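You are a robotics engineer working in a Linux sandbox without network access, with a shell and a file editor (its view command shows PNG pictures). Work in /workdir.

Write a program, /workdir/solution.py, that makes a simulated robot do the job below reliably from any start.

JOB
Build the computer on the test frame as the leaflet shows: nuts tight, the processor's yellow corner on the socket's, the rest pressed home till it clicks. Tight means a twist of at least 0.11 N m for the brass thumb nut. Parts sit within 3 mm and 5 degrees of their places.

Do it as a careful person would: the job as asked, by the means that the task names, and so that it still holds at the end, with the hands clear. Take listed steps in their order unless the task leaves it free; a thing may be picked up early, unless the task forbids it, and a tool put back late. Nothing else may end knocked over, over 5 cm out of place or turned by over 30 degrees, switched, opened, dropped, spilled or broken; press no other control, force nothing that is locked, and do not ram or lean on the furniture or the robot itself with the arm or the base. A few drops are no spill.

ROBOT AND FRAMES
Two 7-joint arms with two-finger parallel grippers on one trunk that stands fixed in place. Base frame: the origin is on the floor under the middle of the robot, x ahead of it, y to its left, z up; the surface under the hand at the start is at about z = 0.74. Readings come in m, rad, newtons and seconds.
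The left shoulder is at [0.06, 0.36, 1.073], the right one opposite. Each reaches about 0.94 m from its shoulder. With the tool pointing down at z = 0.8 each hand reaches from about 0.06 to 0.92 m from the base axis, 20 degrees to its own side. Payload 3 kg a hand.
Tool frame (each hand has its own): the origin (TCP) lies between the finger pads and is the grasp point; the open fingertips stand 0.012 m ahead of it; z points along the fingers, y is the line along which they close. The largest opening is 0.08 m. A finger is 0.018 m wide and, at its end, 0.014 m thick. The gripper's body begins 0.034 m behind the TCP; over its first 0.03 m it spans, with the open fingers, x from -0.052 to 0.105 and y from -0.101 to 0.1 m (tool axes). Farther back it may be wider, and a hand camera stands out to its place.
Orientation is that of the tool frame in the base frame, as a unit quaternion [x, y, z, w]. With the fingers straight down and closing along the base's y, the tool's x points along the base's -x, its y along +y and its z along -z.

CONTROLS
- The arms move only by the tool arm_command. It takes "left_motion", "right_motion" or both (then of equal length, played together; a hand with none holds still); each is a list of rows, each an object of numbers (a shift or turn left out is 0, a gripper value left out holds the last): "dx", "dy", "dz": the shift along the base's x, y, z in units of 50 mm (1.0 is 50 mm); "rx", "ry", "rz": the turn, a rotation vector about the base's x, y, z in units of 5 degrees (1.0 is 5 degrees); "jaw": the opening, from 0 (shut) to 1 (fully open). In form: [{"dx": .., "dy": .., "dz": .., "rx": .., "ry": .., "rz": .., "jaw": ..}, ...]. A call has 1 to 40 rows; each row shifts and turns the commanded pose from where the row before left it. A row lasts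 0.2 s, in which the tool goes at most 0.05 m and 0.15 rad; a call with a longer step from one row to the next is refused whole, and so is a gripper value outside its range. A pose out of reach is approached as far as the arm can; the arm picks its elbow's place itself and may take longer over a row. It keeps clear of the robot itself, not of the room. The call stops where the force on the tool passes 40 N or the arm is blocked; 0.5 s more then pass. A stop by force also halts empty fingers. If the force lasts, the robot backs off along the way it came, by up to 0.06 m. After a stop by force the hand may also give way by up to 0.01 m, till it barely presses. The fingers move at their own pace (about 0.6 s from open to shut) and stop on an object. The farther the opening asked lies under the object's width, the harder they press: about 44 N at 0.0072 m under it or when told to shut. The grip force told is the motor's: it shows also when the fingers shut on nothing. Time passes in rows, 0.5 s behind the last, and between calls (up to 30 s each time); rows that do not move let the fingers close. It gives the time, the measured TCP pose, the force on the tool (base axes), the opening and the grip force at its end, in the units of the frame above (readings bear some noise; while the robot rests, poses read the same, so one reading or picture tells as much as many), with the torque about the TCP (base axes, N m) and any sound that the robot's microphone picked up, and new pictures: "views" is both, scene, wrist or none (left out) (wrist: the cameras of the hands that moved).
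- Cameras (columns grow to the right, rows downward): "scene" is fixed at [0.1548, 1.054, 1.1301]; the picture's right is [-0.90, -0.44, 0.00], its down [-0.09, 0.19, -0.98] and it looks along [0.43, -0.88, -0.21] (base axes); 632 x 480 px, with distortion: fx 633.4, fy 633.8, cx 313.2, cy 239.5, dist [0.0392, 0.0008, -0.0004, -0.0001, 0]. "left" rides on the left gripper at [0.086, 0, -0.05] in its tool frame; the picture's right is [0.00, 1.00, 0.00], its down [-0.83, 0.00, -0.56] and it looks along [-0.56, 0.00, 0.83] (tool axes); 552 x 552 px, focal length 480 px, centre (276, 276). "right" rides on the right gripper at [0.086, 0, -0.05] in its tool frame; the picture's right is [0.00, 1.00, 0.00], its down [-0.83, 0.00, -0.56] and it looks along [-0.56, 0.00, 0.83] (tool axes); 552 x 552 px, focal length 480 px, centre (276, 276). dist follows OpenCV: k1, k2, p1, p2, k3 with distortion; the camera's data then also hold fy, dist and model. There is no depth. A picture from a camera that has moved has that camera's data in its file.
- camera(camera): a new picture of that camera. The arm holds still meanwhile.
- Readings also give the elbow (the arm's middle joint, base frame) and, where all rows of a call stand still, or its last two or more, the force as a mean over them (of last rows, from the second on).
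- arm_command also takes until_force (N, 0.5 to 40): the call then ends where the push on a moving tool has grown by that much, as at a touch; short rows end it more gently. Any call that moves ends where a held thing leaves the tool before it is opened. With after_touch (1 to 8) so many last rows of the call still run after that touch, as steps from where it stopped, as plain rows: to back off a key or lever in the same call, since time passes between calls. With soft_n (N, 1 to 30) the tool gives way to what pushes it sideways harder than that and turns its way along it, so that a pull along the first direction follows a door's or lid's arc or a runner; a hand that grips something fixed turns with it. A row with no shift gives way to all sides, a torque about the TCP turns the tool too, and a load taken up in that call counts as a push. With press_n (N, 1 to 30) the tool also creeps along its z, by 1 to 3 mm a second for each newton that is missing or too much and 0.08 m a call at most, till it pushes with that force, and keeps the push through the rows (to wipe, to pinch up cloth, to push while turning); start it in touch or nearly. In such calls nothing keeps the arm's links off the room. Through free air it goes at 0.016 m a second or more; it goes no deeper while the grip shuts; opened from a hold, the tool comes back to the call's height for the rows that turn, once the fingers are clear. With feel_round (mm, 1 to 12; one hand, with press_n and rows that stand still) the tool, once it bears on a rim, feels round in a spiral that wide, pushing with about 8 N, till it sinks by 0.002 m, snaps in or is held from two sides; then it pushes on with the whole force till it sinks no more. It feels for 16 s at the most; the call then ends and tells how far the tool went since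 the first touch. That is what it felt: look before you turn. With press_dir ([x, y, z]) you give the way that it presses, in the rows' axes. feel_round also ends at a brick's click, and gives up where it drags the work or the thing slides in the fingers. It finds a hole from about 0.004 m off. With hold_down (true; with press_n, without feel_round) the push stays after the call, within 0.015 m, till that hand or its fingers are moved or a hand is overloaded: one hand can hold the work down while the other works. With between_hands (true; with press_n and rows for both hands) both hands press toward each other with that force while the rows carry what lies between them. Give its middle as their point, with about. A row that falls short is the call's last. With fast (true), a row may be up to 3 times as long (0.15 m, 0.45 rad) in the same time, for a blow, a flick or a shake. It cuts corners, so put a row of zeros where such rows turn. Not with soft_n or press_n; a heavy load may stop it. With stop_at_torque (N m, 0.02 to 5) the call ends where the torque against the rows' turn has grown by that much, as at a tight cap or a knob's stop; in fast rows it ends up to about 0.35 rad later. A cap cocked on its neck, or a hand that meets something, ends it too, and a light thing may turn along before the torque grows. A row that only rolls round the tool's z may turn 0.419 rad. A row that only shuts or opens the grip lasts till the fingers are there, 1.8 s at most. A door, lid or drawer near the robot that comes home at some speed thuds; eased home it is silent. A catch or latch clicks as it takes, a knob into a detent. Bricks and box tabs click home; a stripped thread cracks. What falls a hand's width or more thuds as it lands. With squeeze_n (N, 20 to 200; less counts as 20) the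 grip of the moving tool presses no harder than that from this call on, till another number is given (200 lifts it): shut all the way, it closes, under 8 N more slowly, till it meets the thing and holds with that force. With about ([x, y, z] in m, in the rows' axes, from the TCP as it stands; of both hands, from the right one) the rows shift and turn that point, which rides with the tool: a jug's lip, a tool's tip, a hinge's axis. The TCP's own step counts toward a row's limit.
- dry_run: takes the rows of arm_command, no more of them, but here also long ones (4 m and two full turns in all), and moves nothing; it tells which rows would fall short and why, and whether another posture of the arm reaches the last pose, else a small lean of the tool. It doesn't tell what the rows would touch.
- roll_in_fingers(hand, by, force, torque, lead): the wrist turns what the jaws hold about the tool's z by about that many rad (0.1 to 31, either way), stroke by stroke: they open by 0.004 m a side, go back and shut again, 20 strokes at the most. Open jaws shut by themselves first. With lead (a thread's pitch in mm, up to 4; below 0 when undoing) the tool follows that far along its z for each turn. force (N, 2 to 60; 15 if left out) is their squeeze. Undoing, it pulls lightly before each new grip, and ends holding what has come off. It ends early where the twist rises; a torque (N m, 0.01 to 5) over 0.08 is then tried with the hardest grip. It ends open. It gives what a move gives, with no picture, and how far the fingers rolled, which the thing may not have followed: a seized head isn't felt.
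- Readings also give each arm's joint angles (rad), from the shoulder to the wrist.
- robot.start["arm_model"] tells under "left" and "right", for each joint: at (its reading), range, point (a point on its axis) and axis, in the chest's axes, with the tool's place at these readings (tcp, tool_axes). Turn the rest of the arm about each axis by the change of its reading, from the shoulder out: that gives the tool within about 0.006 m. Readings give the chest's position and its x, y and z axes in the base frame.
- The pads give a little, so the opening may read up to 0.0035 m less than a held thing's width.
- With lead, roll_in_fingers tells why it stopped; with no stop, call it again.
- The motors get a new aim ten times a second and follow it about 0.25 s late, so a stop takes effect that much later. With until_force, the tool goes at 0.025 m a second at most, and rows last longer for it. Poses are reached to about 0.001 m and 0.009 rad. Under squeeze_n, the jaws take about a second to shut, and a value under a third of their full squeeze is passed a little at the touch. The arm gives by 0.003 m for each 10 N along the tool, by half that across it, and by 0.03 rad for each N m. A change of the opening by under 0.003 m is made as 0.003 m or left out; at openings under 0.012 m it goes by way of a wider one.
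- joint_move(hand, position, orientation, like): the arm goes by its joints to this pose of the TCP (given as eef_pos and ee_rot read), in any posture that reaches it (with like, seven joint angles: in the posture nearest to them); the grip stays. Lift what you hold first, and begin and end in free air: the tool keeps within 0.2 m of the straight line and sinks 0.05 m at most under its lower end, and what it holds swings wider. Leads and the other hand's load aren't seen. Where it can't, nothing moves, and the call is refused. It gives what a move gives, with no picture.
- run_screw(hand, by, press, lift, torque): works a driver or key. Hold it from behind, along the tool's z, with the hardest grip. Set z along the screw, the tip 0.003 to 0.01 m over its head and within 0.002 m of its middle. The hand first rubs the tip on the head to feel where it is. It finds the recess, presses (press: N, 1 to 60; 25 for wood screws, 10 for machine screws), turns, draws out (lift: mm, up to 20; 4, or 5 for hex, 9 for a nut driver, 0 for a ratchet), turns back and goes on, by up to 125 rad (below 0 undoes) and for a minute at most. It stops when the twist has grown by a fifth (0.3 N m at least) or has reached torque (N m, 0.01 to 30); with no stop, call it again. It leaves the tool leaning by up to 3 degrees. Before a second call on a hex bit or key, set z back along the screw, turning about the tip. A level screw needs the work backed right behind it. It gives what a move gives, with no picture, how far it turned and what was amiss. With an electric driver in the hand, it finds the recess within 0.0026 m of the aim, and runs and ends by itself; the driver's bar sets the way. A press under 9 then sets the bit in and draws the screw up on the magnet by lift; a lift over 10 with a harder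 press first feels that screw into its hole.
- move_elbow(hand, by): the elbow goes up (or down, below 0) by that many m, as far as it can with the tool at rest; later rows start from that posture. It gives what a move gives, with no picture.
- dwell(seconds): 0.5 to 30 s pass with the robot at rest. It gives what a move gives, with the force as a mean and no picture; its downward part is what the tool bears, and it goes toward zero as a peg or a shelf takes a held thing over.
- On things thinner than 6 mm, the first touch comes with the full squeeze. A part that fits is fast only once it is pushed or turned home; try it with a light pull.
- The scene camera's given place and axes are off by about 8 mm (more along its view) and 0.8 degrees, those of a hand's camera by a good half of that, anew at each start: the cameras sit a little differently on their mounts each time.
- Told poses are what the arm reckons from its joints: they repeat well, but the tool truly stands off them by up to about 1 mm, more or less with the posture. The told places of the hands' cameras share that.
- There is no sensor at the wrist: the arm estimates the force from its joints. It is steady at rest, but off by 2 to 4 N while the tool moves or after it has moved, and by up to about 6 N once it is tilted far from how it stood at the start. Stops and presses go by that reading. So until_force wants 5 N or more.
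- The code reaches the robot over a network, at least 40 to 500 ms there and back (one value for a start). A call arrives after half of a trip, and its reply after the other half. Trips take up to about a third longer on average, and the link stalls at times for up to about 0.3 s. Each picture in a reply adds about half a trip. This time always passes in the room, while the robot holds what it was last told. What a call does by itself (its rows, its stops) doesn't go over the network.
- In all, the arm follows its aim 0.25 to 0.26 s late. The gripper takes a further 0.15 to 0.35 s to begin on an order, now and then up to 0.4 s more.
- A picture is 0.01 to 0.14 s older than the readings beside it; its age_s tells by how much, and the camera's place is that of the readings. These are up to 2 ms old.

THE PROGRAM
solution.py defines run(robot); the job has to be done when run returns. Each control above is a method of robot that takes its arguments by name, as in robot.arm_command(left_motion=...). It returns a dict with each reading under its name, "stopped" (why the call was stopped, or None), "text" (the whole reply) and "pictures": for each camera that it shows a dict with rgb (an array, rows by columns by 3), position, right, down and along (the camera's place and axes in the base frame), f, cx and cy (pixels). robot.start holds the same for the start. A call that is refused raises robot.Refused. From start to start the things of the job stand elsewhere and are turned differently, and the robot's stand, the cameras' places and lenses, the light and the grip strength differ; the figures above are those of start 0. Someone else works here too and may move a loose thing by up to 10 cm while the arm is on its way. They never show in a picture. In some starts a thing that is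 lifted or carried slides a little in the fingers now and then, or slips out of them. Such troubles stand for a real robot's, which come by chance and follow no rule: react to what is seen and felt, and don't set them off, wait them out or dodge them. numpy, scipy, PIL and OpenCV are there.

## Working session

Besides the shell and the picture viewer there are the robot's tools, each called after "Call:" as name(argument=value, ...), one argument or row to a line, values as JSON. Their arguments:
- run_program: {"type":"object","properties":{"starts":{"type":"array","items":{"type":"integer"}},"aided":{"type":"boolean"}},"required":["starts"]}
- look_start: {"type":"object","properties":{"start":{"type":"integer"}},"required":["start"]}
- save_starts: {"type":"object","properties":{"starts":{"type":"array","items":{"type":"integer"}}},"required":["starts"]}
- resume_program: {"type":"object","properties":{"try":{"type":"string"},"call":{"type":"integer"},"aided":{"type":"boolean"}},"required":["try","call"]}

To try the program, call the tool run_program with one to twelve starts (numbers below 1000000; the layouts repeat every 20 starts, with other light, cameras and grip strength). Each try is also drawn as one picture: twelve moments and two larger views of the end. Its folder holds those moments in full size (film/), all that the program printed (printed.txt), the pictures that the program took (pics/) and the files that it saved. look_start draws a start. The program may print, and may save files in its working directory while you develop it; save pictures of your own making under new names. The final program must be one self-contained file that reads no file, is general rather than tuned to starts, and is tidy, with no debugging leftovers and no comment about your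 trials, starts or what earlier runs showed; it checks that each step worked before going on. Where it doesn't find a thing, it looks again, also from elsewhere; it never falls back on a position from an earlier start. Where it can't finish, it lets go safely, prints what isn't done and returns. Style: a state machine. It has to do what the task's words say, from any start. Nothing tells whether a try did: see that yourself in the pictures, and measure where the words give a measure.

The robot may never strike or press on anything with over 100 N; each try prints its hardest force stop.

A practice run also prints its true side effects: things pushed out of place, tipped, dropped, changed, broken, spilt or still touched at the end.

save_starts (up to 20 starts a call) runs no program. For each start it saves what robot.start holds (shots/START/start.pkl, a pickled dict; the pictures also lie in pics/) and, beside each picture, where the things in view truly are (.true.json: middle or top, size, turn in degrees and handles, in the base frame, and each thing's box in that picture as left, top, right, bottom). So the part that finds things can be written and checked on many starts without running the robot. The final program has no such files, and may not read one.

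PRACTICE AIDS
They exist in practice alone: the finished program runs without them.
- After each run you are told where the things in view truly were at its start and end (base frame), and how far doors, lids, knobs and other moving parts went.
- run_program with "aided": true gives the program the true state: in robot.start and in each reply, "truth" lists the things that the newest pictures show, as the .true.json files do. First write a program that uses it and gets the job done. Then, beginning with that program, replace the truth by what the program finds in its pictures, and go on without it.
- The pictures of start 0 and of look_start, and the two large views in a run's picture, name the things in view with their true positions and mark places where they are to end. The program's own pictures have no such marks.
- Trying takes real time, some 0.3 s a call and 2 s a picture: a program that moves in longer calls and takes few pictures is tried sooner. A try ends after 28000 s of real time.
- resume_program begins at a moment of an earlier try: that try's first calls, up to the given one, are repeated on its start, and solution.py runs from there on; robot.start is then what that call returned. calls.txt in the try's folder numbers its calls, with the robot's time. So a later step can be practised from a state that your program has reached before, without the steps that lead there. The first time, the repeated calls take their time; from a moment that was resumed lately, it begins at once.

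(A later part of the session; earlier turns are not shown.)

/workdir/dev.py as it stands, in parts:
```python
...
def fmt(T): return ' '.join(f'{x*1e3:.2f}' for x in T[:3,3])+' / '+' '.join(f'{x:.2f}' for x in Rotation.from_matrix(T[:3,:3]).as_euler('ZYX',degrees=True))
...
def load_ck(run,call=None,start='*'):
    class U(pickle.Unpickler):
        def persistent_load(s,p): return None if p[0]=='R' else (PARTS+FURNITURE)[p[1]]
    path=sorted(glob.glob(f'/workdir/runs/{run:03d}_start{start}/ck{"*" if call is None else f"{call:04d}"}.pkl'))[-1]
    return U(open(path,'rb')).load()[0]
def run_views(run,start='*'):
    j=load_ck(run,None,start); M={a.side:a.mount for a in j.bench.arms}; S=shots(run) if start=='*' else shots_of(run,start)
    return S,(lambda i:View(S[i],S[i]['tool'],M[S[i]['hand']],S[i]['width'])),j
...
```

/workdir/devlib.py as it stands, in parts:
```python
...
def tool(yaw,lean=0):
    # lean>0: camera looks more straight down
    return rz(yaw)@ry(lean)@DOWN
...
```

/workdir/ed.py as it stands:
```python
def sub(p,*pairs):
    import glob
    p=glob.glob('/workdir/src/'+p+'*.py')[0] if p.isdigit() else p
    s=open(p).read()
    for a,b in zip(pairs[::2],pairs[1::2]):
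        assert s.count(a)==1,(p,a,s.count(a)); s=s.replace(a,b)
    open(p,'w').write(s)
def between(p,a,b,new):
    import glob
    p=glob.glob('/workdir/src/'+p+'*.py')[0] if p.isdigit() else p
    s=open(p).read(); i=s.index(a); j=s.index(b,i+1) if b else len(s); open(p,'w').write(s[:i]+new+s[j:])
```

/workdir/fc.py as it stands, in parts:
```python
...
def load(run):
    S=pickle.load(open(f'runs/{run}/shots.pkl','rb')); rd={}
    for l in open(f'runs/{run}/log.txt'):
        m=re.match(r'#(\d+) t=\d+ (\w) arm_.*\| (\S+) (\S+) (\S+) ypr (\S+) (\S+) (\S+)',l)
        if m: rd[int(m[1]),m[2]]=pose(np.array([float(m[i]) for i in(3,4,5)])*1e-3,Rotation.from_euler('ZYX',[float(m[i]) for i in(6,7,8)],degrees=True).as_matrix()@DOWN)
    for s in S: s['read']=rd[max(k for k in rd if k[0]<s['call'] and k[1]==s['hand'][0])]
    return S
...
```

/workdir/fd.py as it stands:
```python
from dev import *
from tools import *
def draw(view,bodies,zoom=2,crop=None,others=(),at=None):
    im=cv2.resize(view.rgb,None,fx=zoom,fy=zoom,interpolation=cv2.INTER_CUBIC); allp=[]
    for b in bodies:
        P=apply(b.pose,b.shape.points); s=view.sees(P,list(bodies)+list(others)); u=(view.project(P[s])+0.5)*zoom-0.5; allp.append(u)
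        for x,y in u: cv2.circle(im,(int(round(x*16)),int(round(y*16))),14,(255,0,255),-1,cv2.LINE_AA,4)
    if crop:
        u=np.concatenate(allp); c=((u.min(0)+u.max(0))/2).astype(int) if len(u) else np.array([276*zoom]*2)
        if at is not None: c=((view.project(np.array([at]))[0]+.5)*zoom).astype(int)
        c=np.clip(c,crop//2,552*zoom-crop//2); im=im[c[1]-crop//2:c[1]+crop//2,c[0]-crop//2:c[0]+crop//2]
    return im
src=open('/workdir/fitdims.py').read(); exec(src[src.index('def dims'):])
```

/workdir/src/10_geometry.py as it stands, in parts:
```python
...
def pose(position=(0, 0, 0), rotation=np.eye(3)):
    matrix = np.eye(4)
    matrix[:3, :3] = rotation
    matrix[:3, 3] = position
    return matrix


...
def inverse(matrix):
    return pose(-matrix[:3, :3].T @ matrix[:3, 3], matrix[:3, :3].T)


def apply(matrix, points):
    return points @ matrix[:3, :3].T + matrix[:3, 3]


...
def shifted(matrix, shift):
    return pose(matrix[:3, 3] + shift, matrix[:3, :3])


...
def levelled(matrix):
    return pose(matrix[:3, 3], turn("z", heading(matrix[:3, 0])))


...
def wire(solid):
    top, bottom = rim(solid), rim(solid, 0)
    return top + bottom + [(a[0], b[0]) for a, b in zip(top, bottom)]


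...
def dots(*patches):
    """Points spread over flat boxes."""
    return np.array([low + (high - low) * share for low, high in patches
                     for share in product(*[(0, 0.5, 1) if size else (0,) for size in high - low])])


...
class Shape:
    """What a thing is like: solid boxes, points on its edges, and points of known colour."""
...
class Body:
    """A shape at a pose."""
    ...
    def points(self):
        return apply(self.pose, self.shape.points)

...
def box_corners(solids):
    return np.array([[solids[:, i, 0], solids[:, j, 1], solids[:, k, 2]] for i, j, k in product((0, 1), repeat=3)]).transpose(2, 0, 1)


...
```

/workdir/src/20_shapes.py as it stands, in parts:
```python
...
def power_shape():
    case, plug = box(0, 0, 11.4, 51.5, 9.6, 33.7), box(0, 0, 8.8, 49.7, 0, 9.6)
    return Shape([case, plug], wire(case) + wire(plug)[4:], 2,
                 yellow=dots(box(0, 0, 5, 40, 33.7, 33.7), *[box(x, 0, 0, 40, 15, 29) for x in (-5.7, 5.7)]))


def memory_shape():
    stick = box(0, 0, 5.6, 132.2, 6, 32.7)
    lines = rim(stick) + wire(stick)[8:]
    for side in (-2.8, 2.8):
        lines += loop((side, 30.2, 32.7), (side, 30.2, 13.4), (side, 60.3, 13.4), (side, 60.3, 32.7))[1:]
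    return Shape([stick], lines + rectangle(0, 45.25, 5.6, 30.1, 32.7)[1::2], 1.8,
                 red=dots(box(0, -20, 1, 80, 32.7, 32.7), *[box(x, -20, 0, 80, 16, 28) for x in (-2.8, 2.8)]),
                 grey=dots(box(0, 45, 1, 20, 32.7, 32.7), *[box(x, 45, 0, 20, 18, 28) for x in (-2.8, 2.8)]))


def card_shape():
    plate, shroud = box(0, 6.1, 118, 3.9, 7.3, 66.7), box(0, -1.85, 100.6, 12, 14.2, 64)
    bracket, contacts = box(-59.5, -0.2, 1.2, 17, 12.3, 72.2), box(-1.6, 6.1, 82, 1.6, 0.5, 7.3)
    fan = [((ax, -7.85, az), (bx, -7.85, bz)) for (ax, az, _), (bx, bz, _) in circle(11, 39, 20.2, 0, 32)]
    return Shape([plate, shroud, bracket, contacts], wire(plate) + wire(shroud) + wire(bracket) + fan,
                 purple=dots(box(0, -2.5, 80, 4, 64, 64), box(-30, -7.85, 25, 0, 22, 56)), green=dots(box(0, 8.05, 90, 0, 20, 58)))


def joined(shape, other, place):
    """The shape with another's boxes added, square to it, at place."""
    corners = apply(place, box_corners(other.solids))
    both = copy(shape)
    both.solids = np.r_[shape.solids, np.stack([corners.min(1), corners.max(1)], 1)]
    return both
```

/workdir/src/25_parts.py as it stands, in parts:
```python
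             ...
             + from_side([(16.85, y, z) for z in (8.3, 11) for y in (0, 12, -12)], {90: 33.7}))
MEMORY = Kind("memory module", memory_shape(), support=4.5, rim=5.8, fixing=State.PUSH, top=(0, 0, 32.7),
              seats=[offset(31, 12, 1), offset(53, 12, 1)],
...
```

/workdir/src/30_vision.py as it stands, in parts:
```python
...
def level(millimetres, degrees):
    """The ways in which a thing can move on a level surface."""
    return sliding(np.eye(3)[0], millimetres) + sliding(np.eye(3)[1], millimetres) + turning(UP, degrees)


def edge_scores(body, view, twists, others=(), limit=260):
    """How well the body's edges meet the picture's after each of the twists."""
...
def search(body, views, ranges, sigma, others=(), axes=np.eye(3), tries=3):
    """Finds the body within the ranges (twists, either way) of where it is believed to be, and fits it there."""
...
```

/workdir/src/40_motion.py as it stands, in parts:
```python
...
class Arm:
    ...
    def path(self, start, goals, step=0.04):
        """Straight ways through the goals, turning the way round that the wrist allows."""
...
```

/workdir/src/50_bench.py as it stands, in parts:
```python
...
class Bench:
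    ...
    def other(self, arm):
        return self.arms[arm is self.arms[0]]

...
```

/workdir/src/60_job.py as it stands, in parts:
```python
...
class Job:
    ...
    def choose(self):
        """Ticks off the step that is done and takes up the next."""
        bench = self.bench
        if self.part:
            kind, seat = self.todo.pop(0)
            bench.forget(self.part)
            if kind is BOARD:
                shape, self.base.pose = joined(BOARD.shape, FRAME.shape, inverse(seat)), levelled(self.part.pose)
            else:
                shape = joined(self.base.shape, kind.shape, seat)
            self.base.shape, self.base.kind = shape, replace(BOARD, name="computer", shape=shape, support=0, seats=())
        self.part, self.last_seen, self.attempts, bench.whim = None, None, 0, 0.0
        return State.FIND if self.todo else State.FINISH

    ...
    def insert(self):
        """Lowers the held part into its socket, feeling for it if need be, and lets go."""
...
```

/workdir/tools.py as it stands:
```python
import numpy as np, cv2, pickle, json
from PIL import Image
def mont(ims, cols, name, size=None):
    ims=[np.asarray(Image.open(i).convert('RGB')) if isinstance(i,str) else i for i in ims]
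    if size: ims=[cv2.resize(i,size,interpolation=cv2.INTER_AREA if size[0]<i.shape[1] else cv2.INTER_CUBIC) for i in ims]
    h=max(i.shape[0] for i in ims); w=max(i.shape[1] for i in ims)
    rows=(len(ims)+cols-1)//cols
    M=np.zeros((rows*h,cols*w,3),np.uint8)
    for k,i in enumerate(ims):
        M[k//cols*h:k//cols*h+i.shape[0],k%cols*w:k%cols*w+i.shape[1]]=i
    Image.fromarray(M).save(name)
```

View /workdir/tmp/a.png

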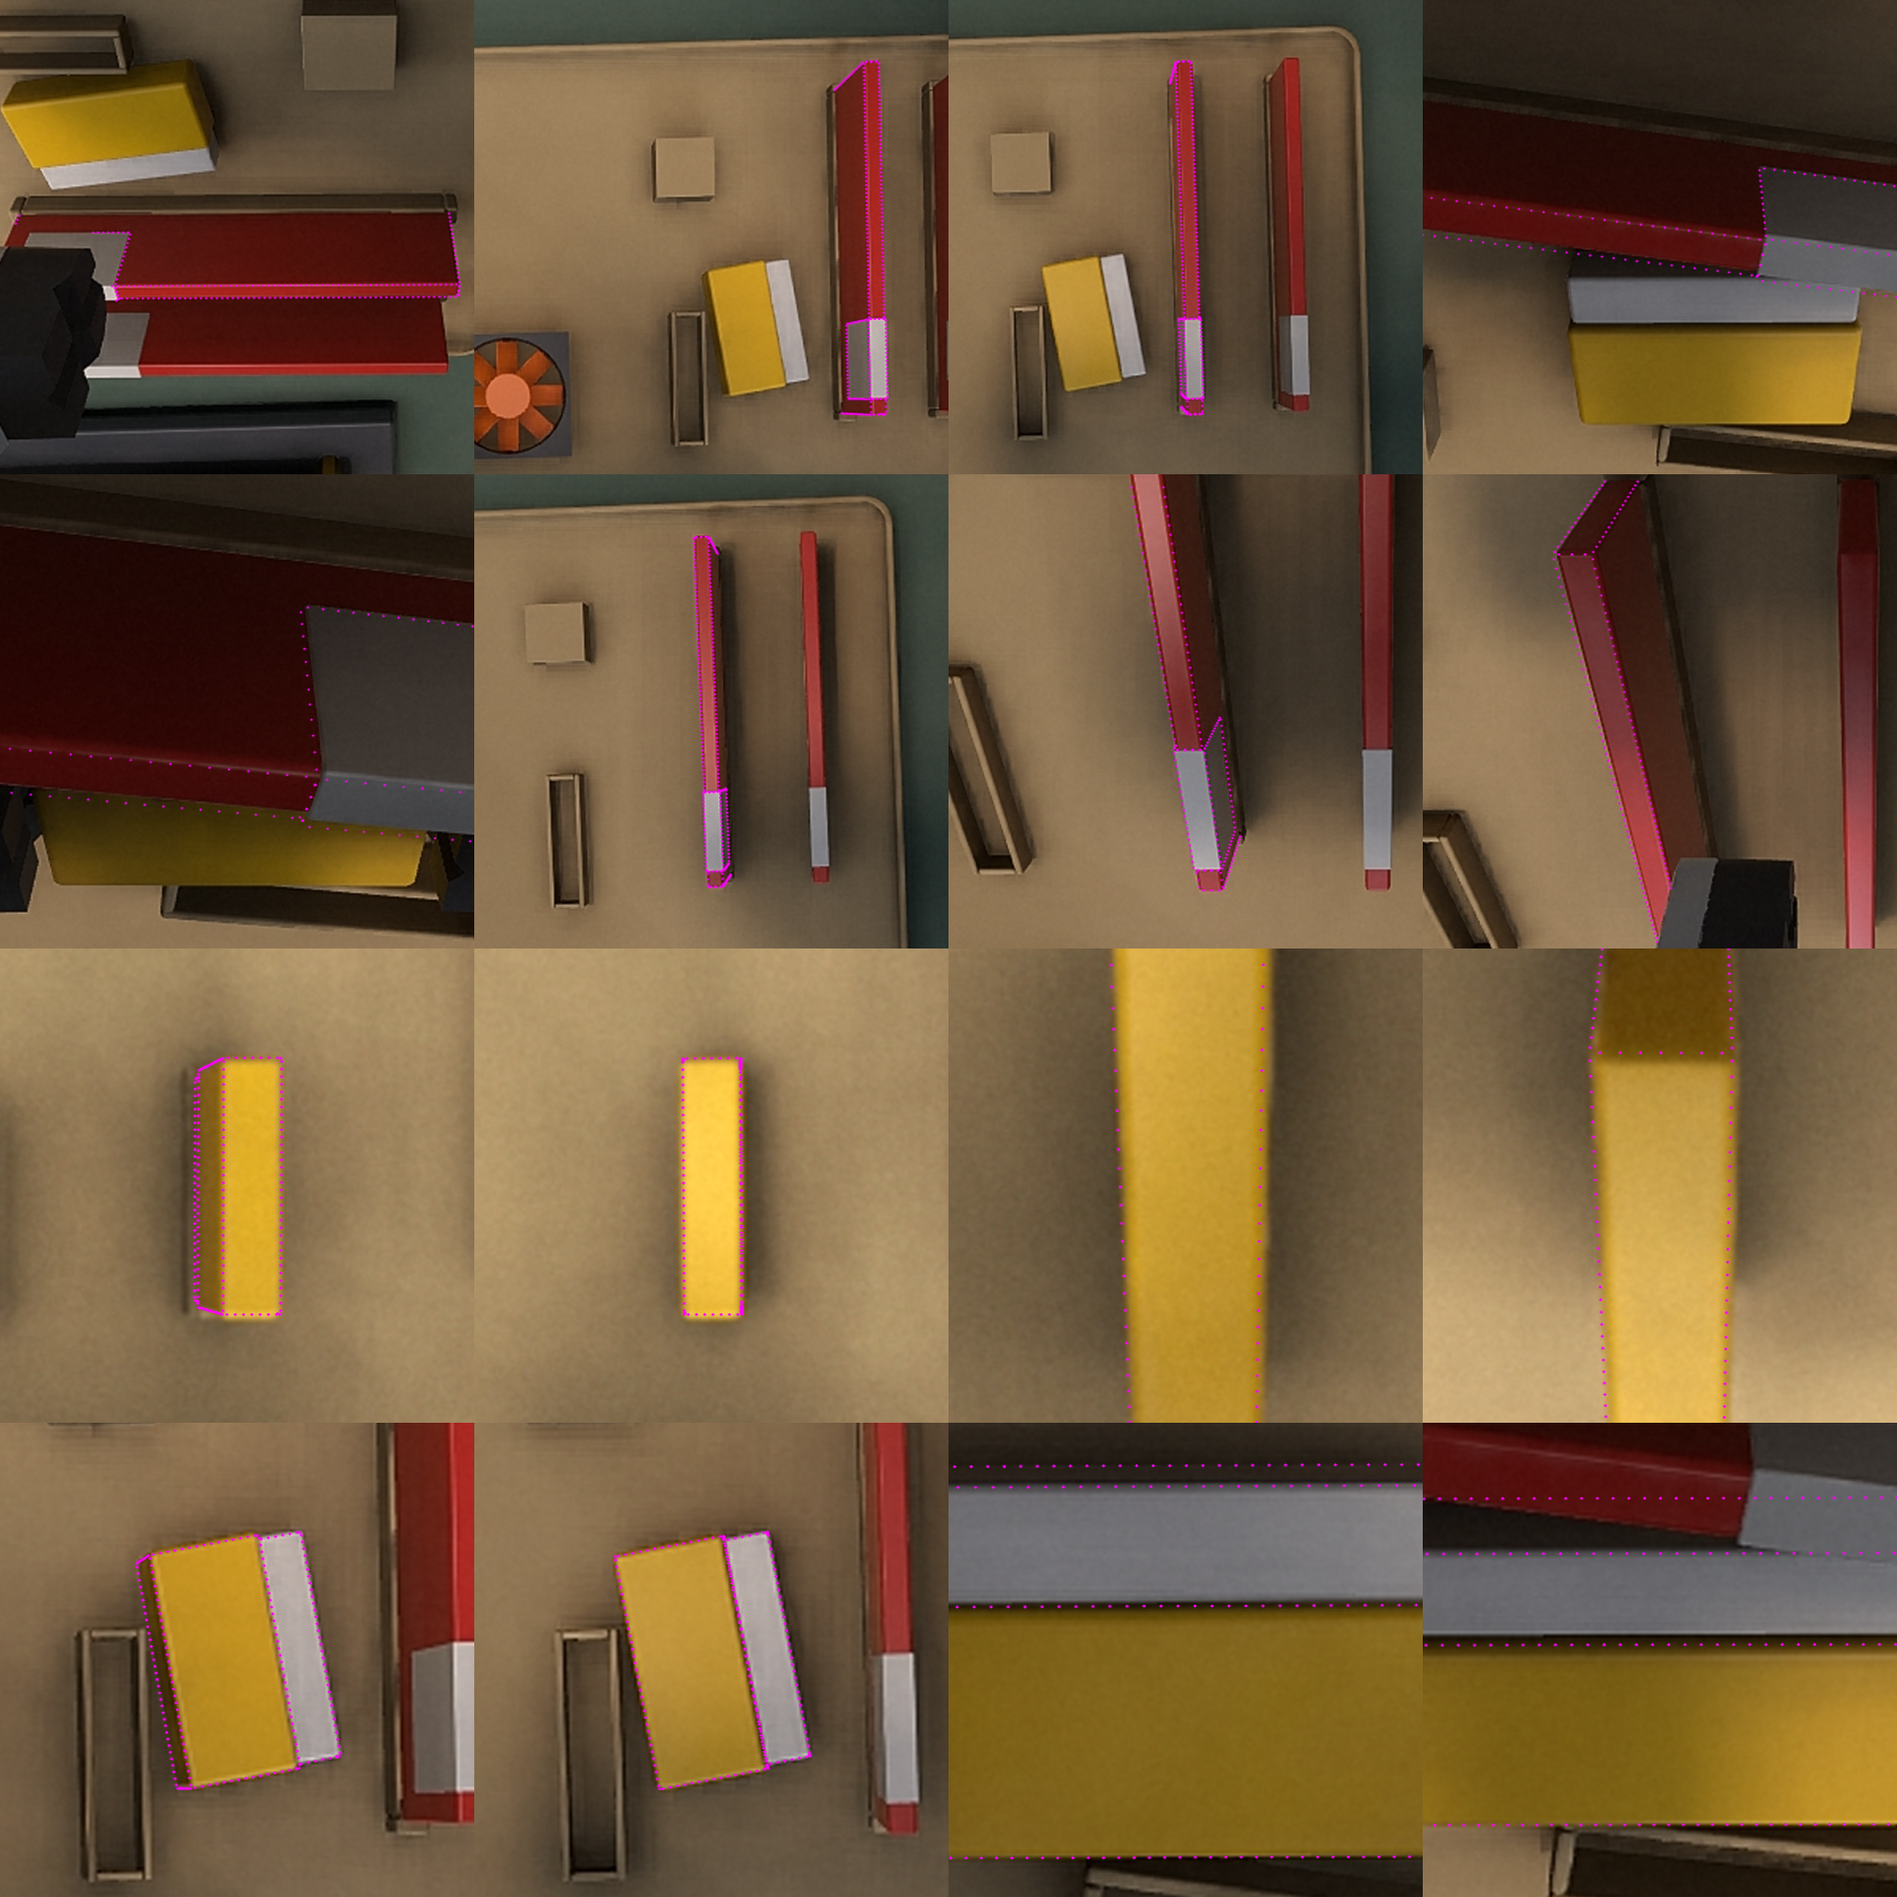

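```bash
cd /workdir && cat > tmp/v1.py <<'EOF'
import sys; sys.path.insert(0,'/workdir')
from fd import *
ims=[]
for st,ck in ((27,466),(30,454)):
    S,V,_=run_views(29,st); j=load_ck(29,ck,st)
    ii=[i for i,s in enumerate(S) if s['tag'].startswith(('insert:memory','inspect:memory'))][:3]
    ims+=[draw(V(i),[j.base],zoom=1.2) for i in ii]
mont(ims,3,'tmp/a.png')
EOF
python3 tmp/v1.py
```

```text
(no output)
```

View /workdir/tmp/a.png

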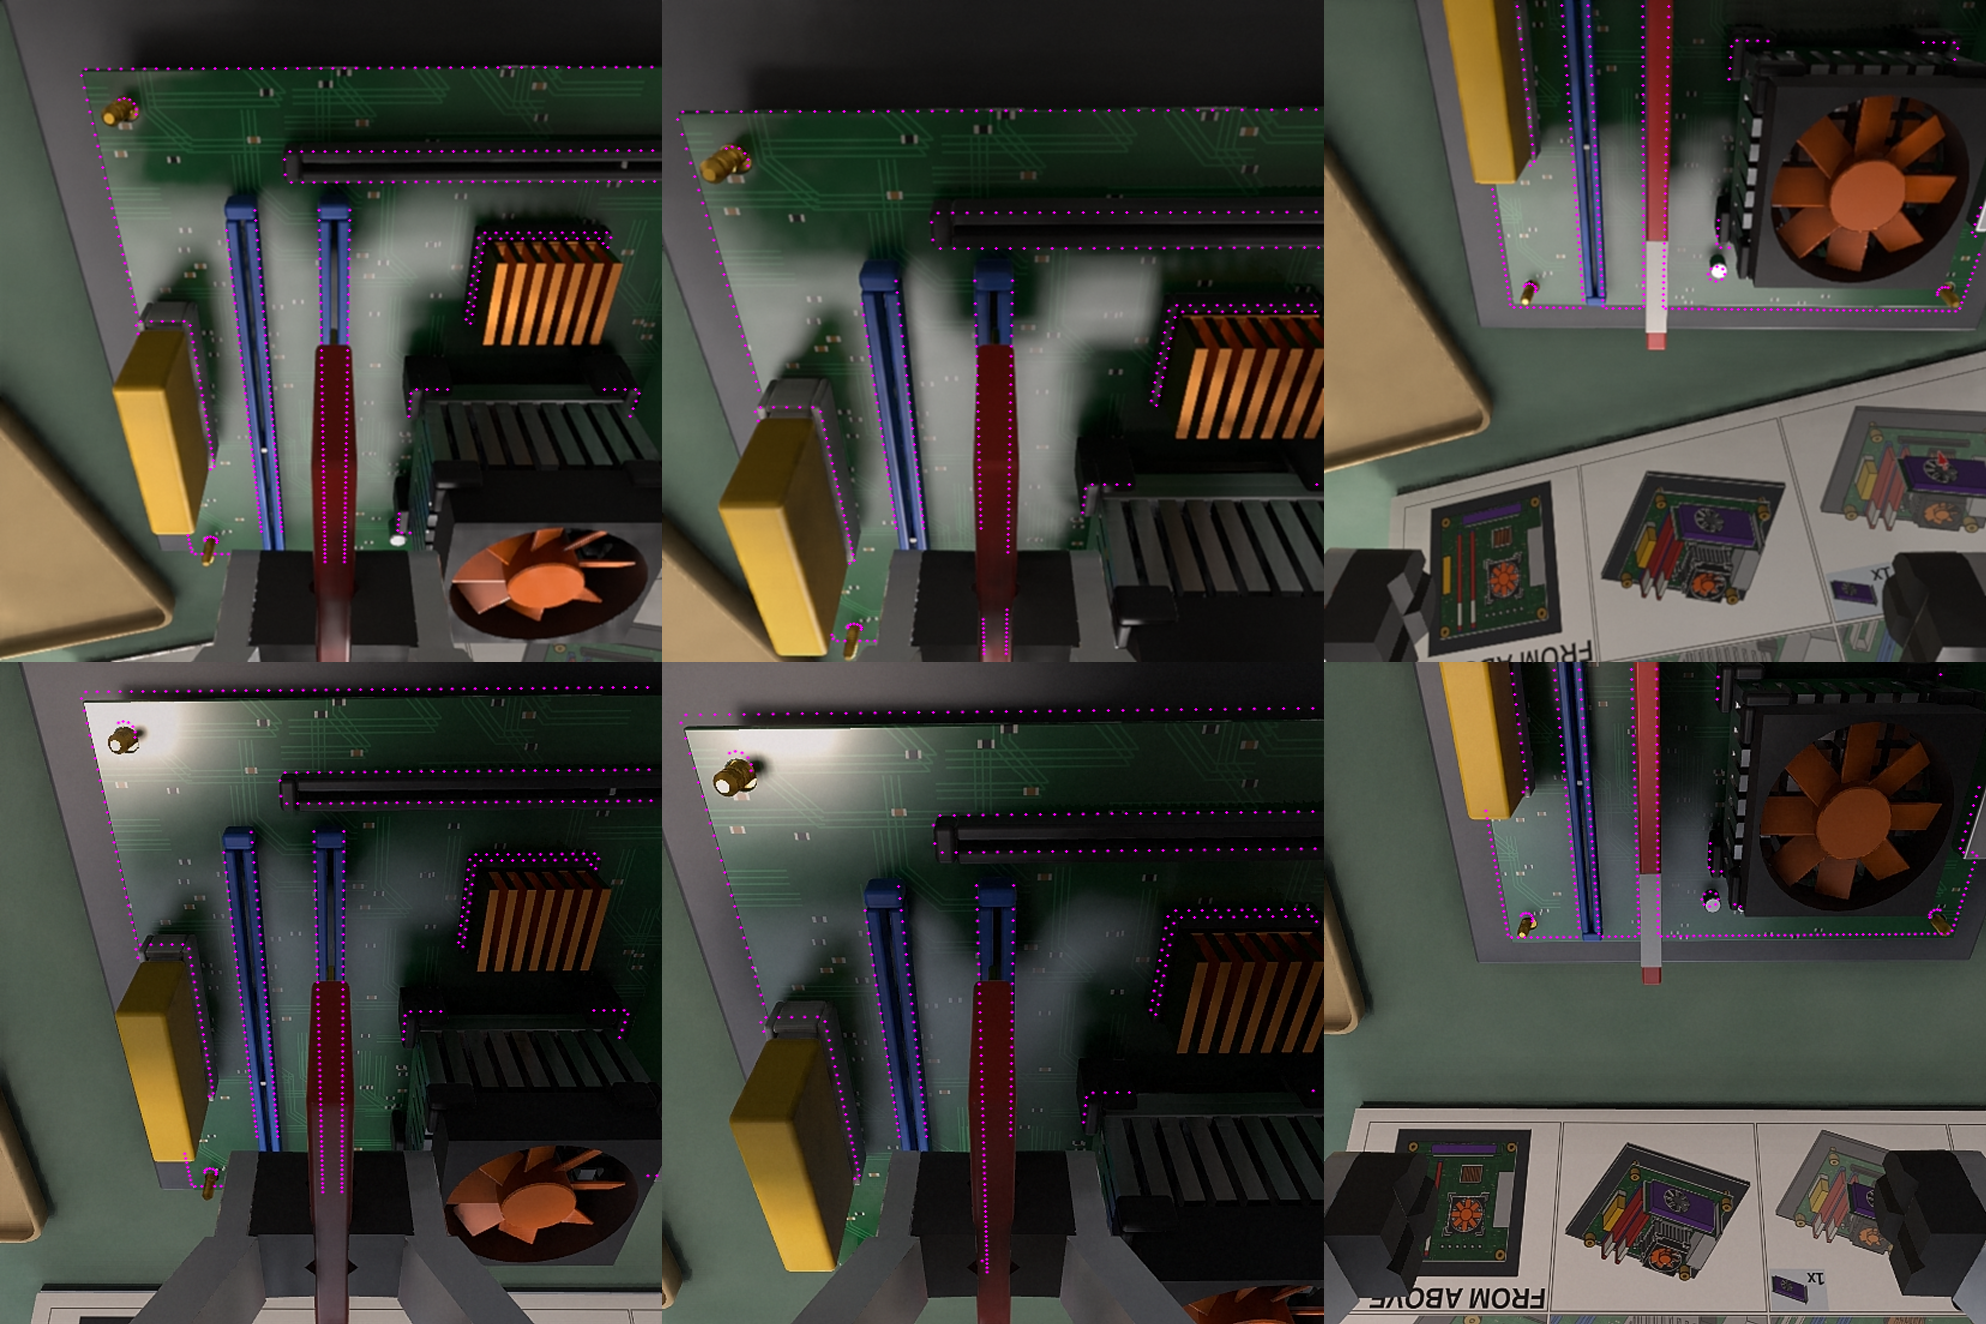

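```bash
cd /workdir && python3 - <<'EOF'
from ed import *
between('20','def memory_shape','def card_shape','''def memory_shape():
    stick, label = box(0, 0, 5.6, 132.2, 6, 32.7), box(0, 45.1, 6.5, 30.1, 14, 33.15)
    lines = wire(label) + rim(stick) + wire(stick)[8:] + 2 * (rim(stick)[1::2] + rim(label)[1::2])
    return Shape([stick, label], lines, 1.8,
                 red=dots(box(0, -20, 1, 80, 32.7, 32.7), *[box(x, -20, 0, 80, 16, 28) for x in (-2.8, 2.8)]),
                 grey=dots(box(0, 45, 1, 20, 33.15, 33.15), *[box(x, 45, 0, 20, 18, 28) for x in (-3.25, 3.25)]))


''')
sub('20','''box(0, 0, 11.4, 51.5, 9.6, 33.7), box(0, 0, 8.8, 49.7, 0, 9.6)
    return Shape([case, plug], wire(case) + wire(plug)[4:], 2,''','''box(0, 0, 11.5, 51.4, 9.7, 33.7), box(0, 0, 9, 49.6, 0, 9.7)
    return Shape([case, plug], wire(case) + rim(case)[1::2] + wire(plug)[4:], 2,''','for x in (-5.7, 5.7)','for x in (-5.75, 5.75)')
between('20','def joined',None,'''def joined(shape, other, place, every=2):
    """The shape with another's boxes and every so many of its edge points added, square to it, at place."""
    corners = apply(place, box_corners(other.solids))
    both = copy(shape)
    both.solids = np.r_[shape.solids, np.stack([corners.min(1), corners.max(1)], 1)]
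    if every:
        both.points = np.r_[shape.points, apply(place, other.points[::every])]
        both.tangents = np.r_[shape.tangents, other.tangents[::every] @ place[:3, :3].T]
    return both
''')
sub('25','support=4.5, rim=5.8','support=10.5, rim=5.8')
sub('60','joined(BOARD.shape, FRAME.shape, inverse(seat))','joined(BOARD.shape, FRAME.shape, inverse(seat), every=0)')
EOF
cat > tmp/b1.py <<'EOF'
import sys; sys.path.insert(0,'/workdir')
from fd import *
cv2.setNumThreads(1)
def model(upto,every):
    sh=joined(BOARD.shape,FRAME.shape,inverse(BOARD.seats[0]),0)
    for k in (PROCESSOR,COOLER,SINK,FAN,POWER):
        if k.name==upto: break
        sh=joined(sh,k.shape,k.seats[0],every)
    return sh
for st in (27,30,34):
    S,V,_=run_views(29,st)
    cks=sorted(int(f[-8:-4]) for f in glob.glob(f'/workdir/runs/029_start{st}/ck*.pkl'))
    for name in('fan','power module','memory module'):
        ii=[i for i,s in enumerate(S) if s['tag']=='insert:'+name][:2]
        j=load_ck(29,max(c for c in cks if c<S[ii[0]]['call']),st); a=j.arm
        vs=[V(i) for i in ii]
        for v in vs: v.load=Body(a.load.shape,v.tool@a.grip_seen)
        for every in (0,2,1):
            out=[]
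            for d in ((0,0),(2,-2)):
                b=Body(model(name,every),shifted(j.base.pose,[d[0]*MM,d[1]*MM,0])); s=search(b,vs[:1],level(8,2.5),STANDING); p1=fmt(b.pose); b.pose=levelled(b.pose)
                s2=search(b,vs,level(1.5,.3),STANDING); out.append(f'{s:.2f} {p1[:21]} > {s2:.2f} {fmt(b.pose)[:31]}')
            print(st,name[:5],every,' | '.join(out))
EOF
python3 tmp/b1.py
```

```text
27 fan 0 0.62 468.15 -12.98 765.64  > 0.63 468.11 -12.96 765.68 / -108.70  | 0.57 468.20 -13.07 765.48  > 0.62 468.12 -12.96 765.66 / -108.70 
27 fan 2 0.60 468.17 -13.03 765.56  > 0.59 468.17 -13.02 765.60 / -108.66  | 0.59 468.20 -13.07 765.47  > 0.59 468.18 -13.03 765.57 / -108.66 
27 fan 1 0.59 468.12 -13.03 765.51  > 0.58 468.12 -13.03 765.49 / -108.67  | 0.59 468.16 -13.06 765.44  > 0.58 468.13 -13.04 765.46 / -108.67 
27 power 0 0.52 464.62 -11.12 764.72  > 0.43 463.12 -10.70 764.73 / -108.57  | 0.51 468.99 -12.66 765.02  > 0.46 467.67 -12.22 764.80 / -108.57 
27 power 2 0.48 468.95 -12.67 765.13  > 0.45 468.32 -12.56 765.13 / -108.64  | 0.49 466.97 -11.96 764.99  > 0.44 468.33 -12.56 765.12 / -108.63 
27 power 1 0.47 468.93 -12.68 765.18  > 0.43 468.23 -12.57 765.23 / -108.64  | 0.46 466.95 -11.96 765.04  > 0.43 468.31 -12.58 765.18 / -108.63 
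27 memor 0 0.49 468.28 -13.62 765.54  > 0.45 468.17 -13.51 765.71 / -108.89  | 0.48 468.25 -13.62 765.51  > 0.45 468.16 -13.51 765.72 / -108.89 
27 memor 2 0.42 468.33 -13.72 765.15  > 0.40 468.35 -13.71 765.17 / -108.88  | 0.39 466.35 -13.03 765.18  > 0.42 467.80 -13.48 765.31 / -108.71 
27 memor 1 0.41 468.30 -13.71 765.14  > 0.40 468.30 -13.69 765.17 / -108.87  | 0.40 468.45 -13.73 765.13  > 0.39 468.38 -13.71 765.15 / -108.88 
30 fan 0 0.48 429.15 -24.60 765.46  > 0.46 429.23 -24.62 765.62 / -85.46 0 | 0.49 429.16 -24.63 765.46  > 0.46 429.24 -24.63 765.59 / -85.46 0
30 fan 2 0.48 429.03 -24.33 765.83  > 0.48 429.11 -24.31 765.90 / -85.55 - | 0.49 429.06 -24.26 765.96  > 0.48 429.15 -24.29 765.95 / -85.52 -
30 fan 1 0.53 428.92 -24.36 765.76  > 0.51 428.96 -24.34 765.81 / -85.58 - | 0.51 428.93 -24.32 765.76  > 0.51 428.96 -24.33 765.81 / -85.57 -
30 power 0 0.66 428.17 -24.50 765.49  > 0.61 428.14 -24.50 765.50 / -85.85 0 | 0.66 428.15 -24.50 765.48  > 0.61 428.13 -24.50 765.49 / -85.85 0
30 power 2 0.60 428.14 -24.49 765.44  > 0.58 428.12 -24.49 765.46 / -85.85 0 | 0.60 428.14 -24.49 765.44  > 0.58 428.12 -24.49 765.46 / -85.85 0
30 power 1 0.56 428.10 -24.49 765.40  > 0.55 428.08 -24.49 765.42 / -85.84 0 | 0.52 427.76 -24.52 765.11  > 0.53 427.95 -24.46 765.26 / -85.83 0
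30 memor 0 0.36 428.91 -25.23 765.20  > 0.34 427.30 -25.46 764.85 / -85.40 0 | 0.30 429.14 -25.08 764.97  > 0.35 429.17 -25.16 765.27 / -85.30 0
30 memor 2 0.40 428.77 -25.19 765.44  > 0.42 428.85 -25.13 765.62 / -85.31 0 | 0.37 429.04 -25.03 765.27  > 0.40 429.02 -25.06 765.60 / -85.23 0
30 memor 1 0.37 430.70 -25.13 765.28  > 0.45 429.10 -25.07 765.64 / -85.26 - | 0.39 429.00 -25.02 765.36  > 0.43 428.88 -25.06 765.65 / -85.21 -
34 fan 0 0.58 391.12 -120.07 765.93 > 0.54 391.21 -120.02 765.84 / -98.62  | 0.62 391.10 -120.01 766.07 > 0.57 391.17 -119.91 766.10 / -98.63 
34 fan 2 0.58 391.09 -120.00 766.02 > 0.55 391.17 -119.87 766.06 / -98.66  | 0.58 391.07 -119.99 766.05 > 0.55 391.16 -119.87 766.07 / -98.66 
34 fan 1 0.55 391.07 -120.00 766.01 > 0.54 391.08 -119.86 766.01 / -98.67  | 0.56 391.06 -119.98 766.03 > 0.54 391.08 -119.86 766.02 / -98.67 
34 power 0 0.56 391.97 -119.55 765.55 > 0.52 391.96 -119.74 765.51 / -98.66  | 0.55 391.99 -119.54 765.52 > 0.52 391.96 -119.74 765.50 / -98.66 
34 power 2 0.52 391.92 -119.56 765.63 > 0.49 391.92 -119.75 765.58 / -98.67  | 0.52 391.92 -119.56 765.63 > 0.49 391.92 -119.75 765.58 / -98.67 
34 power 1 0.51 391.89 -119.56 765.66 > 0.46 391.44 -119.75 765.77 / -98.68  | 0.50 391.89 -119.58 765.70 > 0.45 391.44 -119.75 765.78 / -98.68 
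34 memor 0 0.52 389.31 -120.53 765.81 > 0.53 389.41 -120.52 765.86 / -98.69  | 0.53 389.19 -120.52 765.76 > 0.53 389.39 -120.52 765.84 / -98.69 
34 memor 2 0.29 389.13 -119.74 765.51 > 0.39 389.48 -120.48 766.07 / -98.71  | 0.29 389.13 -119.74 765.51 > 0.39 389.48 -120.48 766.07 / -98.71 
34 memor 1 0.31 389.42 -120.67 766.06 > 0.31 389.66 -120.66 766.36 / -99.07  | 0.31 389.42 -120.67 766.06 > 0.31 389.66 -120.66 766.36 / -99.07 
```

```bash
cd /workdir && cat > tmp/b2.py <<'EOF'
import sys; sys.path.insert(0,'/workdir')
from fd import *
cv2.setNumThreads(1)
def model(upto,every):
    sh=joined(BOARD.shape,FRAME.shape,inverse(BOARD.seats[0]),0)
    for k in (PROCESSOR,COOLER,SINK,FAN,POWER):
        if k.name==upto: break
        sh=joined(sh,k.shape,k.seats[0],every)
    return sh
ims=[]
for st,name in ((27,'power module'),(30,'memory module'),(34,'memory module'),(27,'memory module')):
    S,V,_=run_views(29,st)
    cks=sorted(int(f[-8:-4]) for f in glob.glob(f'/workdir/runs/029_start{st}/ck*.pkl'))
    ii=[i for i,s in enumerate(S) if s['tag']=='insert:'+name][:2]
    j=load_ck(29,max(c for c in cks if c<S[ii[0]]['call']),st); a=j.arm
    vs=[V(i) for i in ii]
    for v in vs: v.load=Body(a.load.shape,v.tool@a.grip_seen)
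    for every in (0,2):
        b=Body(model(name,every),j.base.pose); search(b,vs[:1],level(8,2.5),STANDING); search(b,vs[:1],level(8,1),STANDING,tries=5); b.pose=levelled(b.pose)
        print(st,name,every,fmt(b.pose),round(b.support,2))
        tw=np.array([np.r_[b.pose[:3,1]*d*MM,0,0,0] for d in np.arange(-5,5.1,.5)])
        print('  ',(edge_scores(b,vs[0],tw,limit=2000)*100).round().astype(int))
    ims.append(draw(vs[0],[b],zoom=1.7))
mont(ims,2,'tmp/a.png')
EOF
python3 tmp/b2.py
```

```text
27 power module 0 469.22 -12.68 764.85 / -108.62 0.00 0.00 0.53
   [72 73 71 69 72 76 75 75 78 79 80 77 76 75 75 72 71 69 70 71 70]
27 power module 2 469.07 -12.69 765.04 / -108.62 0.00 0.00 0.5
   [68 70 69 67 68 73 73 73 75 78 79 76 73 72 71 70 69 67 67 68 68]
30 memory module 0 428.90 -25.14 765.56 / -85.18 0.00 0.00 0.44
   [50 53 49 53 57 60 65 62 51 67 73 62 47 49 52 54 48 48 54 57 55]
30 memory module 2 428.87 -25.12 765.61 / -85.19 0.00 0.00 0.44
   [50 52 51 53 56 59 62 62 59 71 75 66 55 55 55 54 50 50 54 54 53]
34 memory module 0 389.42 -120.53 765.97 / -98.72 0.00 0.00 0.53
   [54 53 54 59 67 74 70 71 72 75 79 79 74 67 61 58 59 61 60 59 54]
34 memory module 2 389.50 -120.54 766.06 / -98.85 0.00 0.00 0.34
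   [47 47 48 51 56 61 59 61 64 67 72 70 64 60 56 53 52 53 51 49 47]
27 memory module 0 468.26 -13.58 765.70 / -108.79 0.00 0.00 0.49
   [58 58 61 58 57 61 65 61 62 72 79 70 54 60 61 61 55 55 60 62 61]
27 memory module 2 468.38 -13.71 765.22 / -108.74 0.00 0.00 0.44
   [55 55 58 57 57 60 63 63 67 74 78 70 60 62 62 59 56 55 57 57 56]
```

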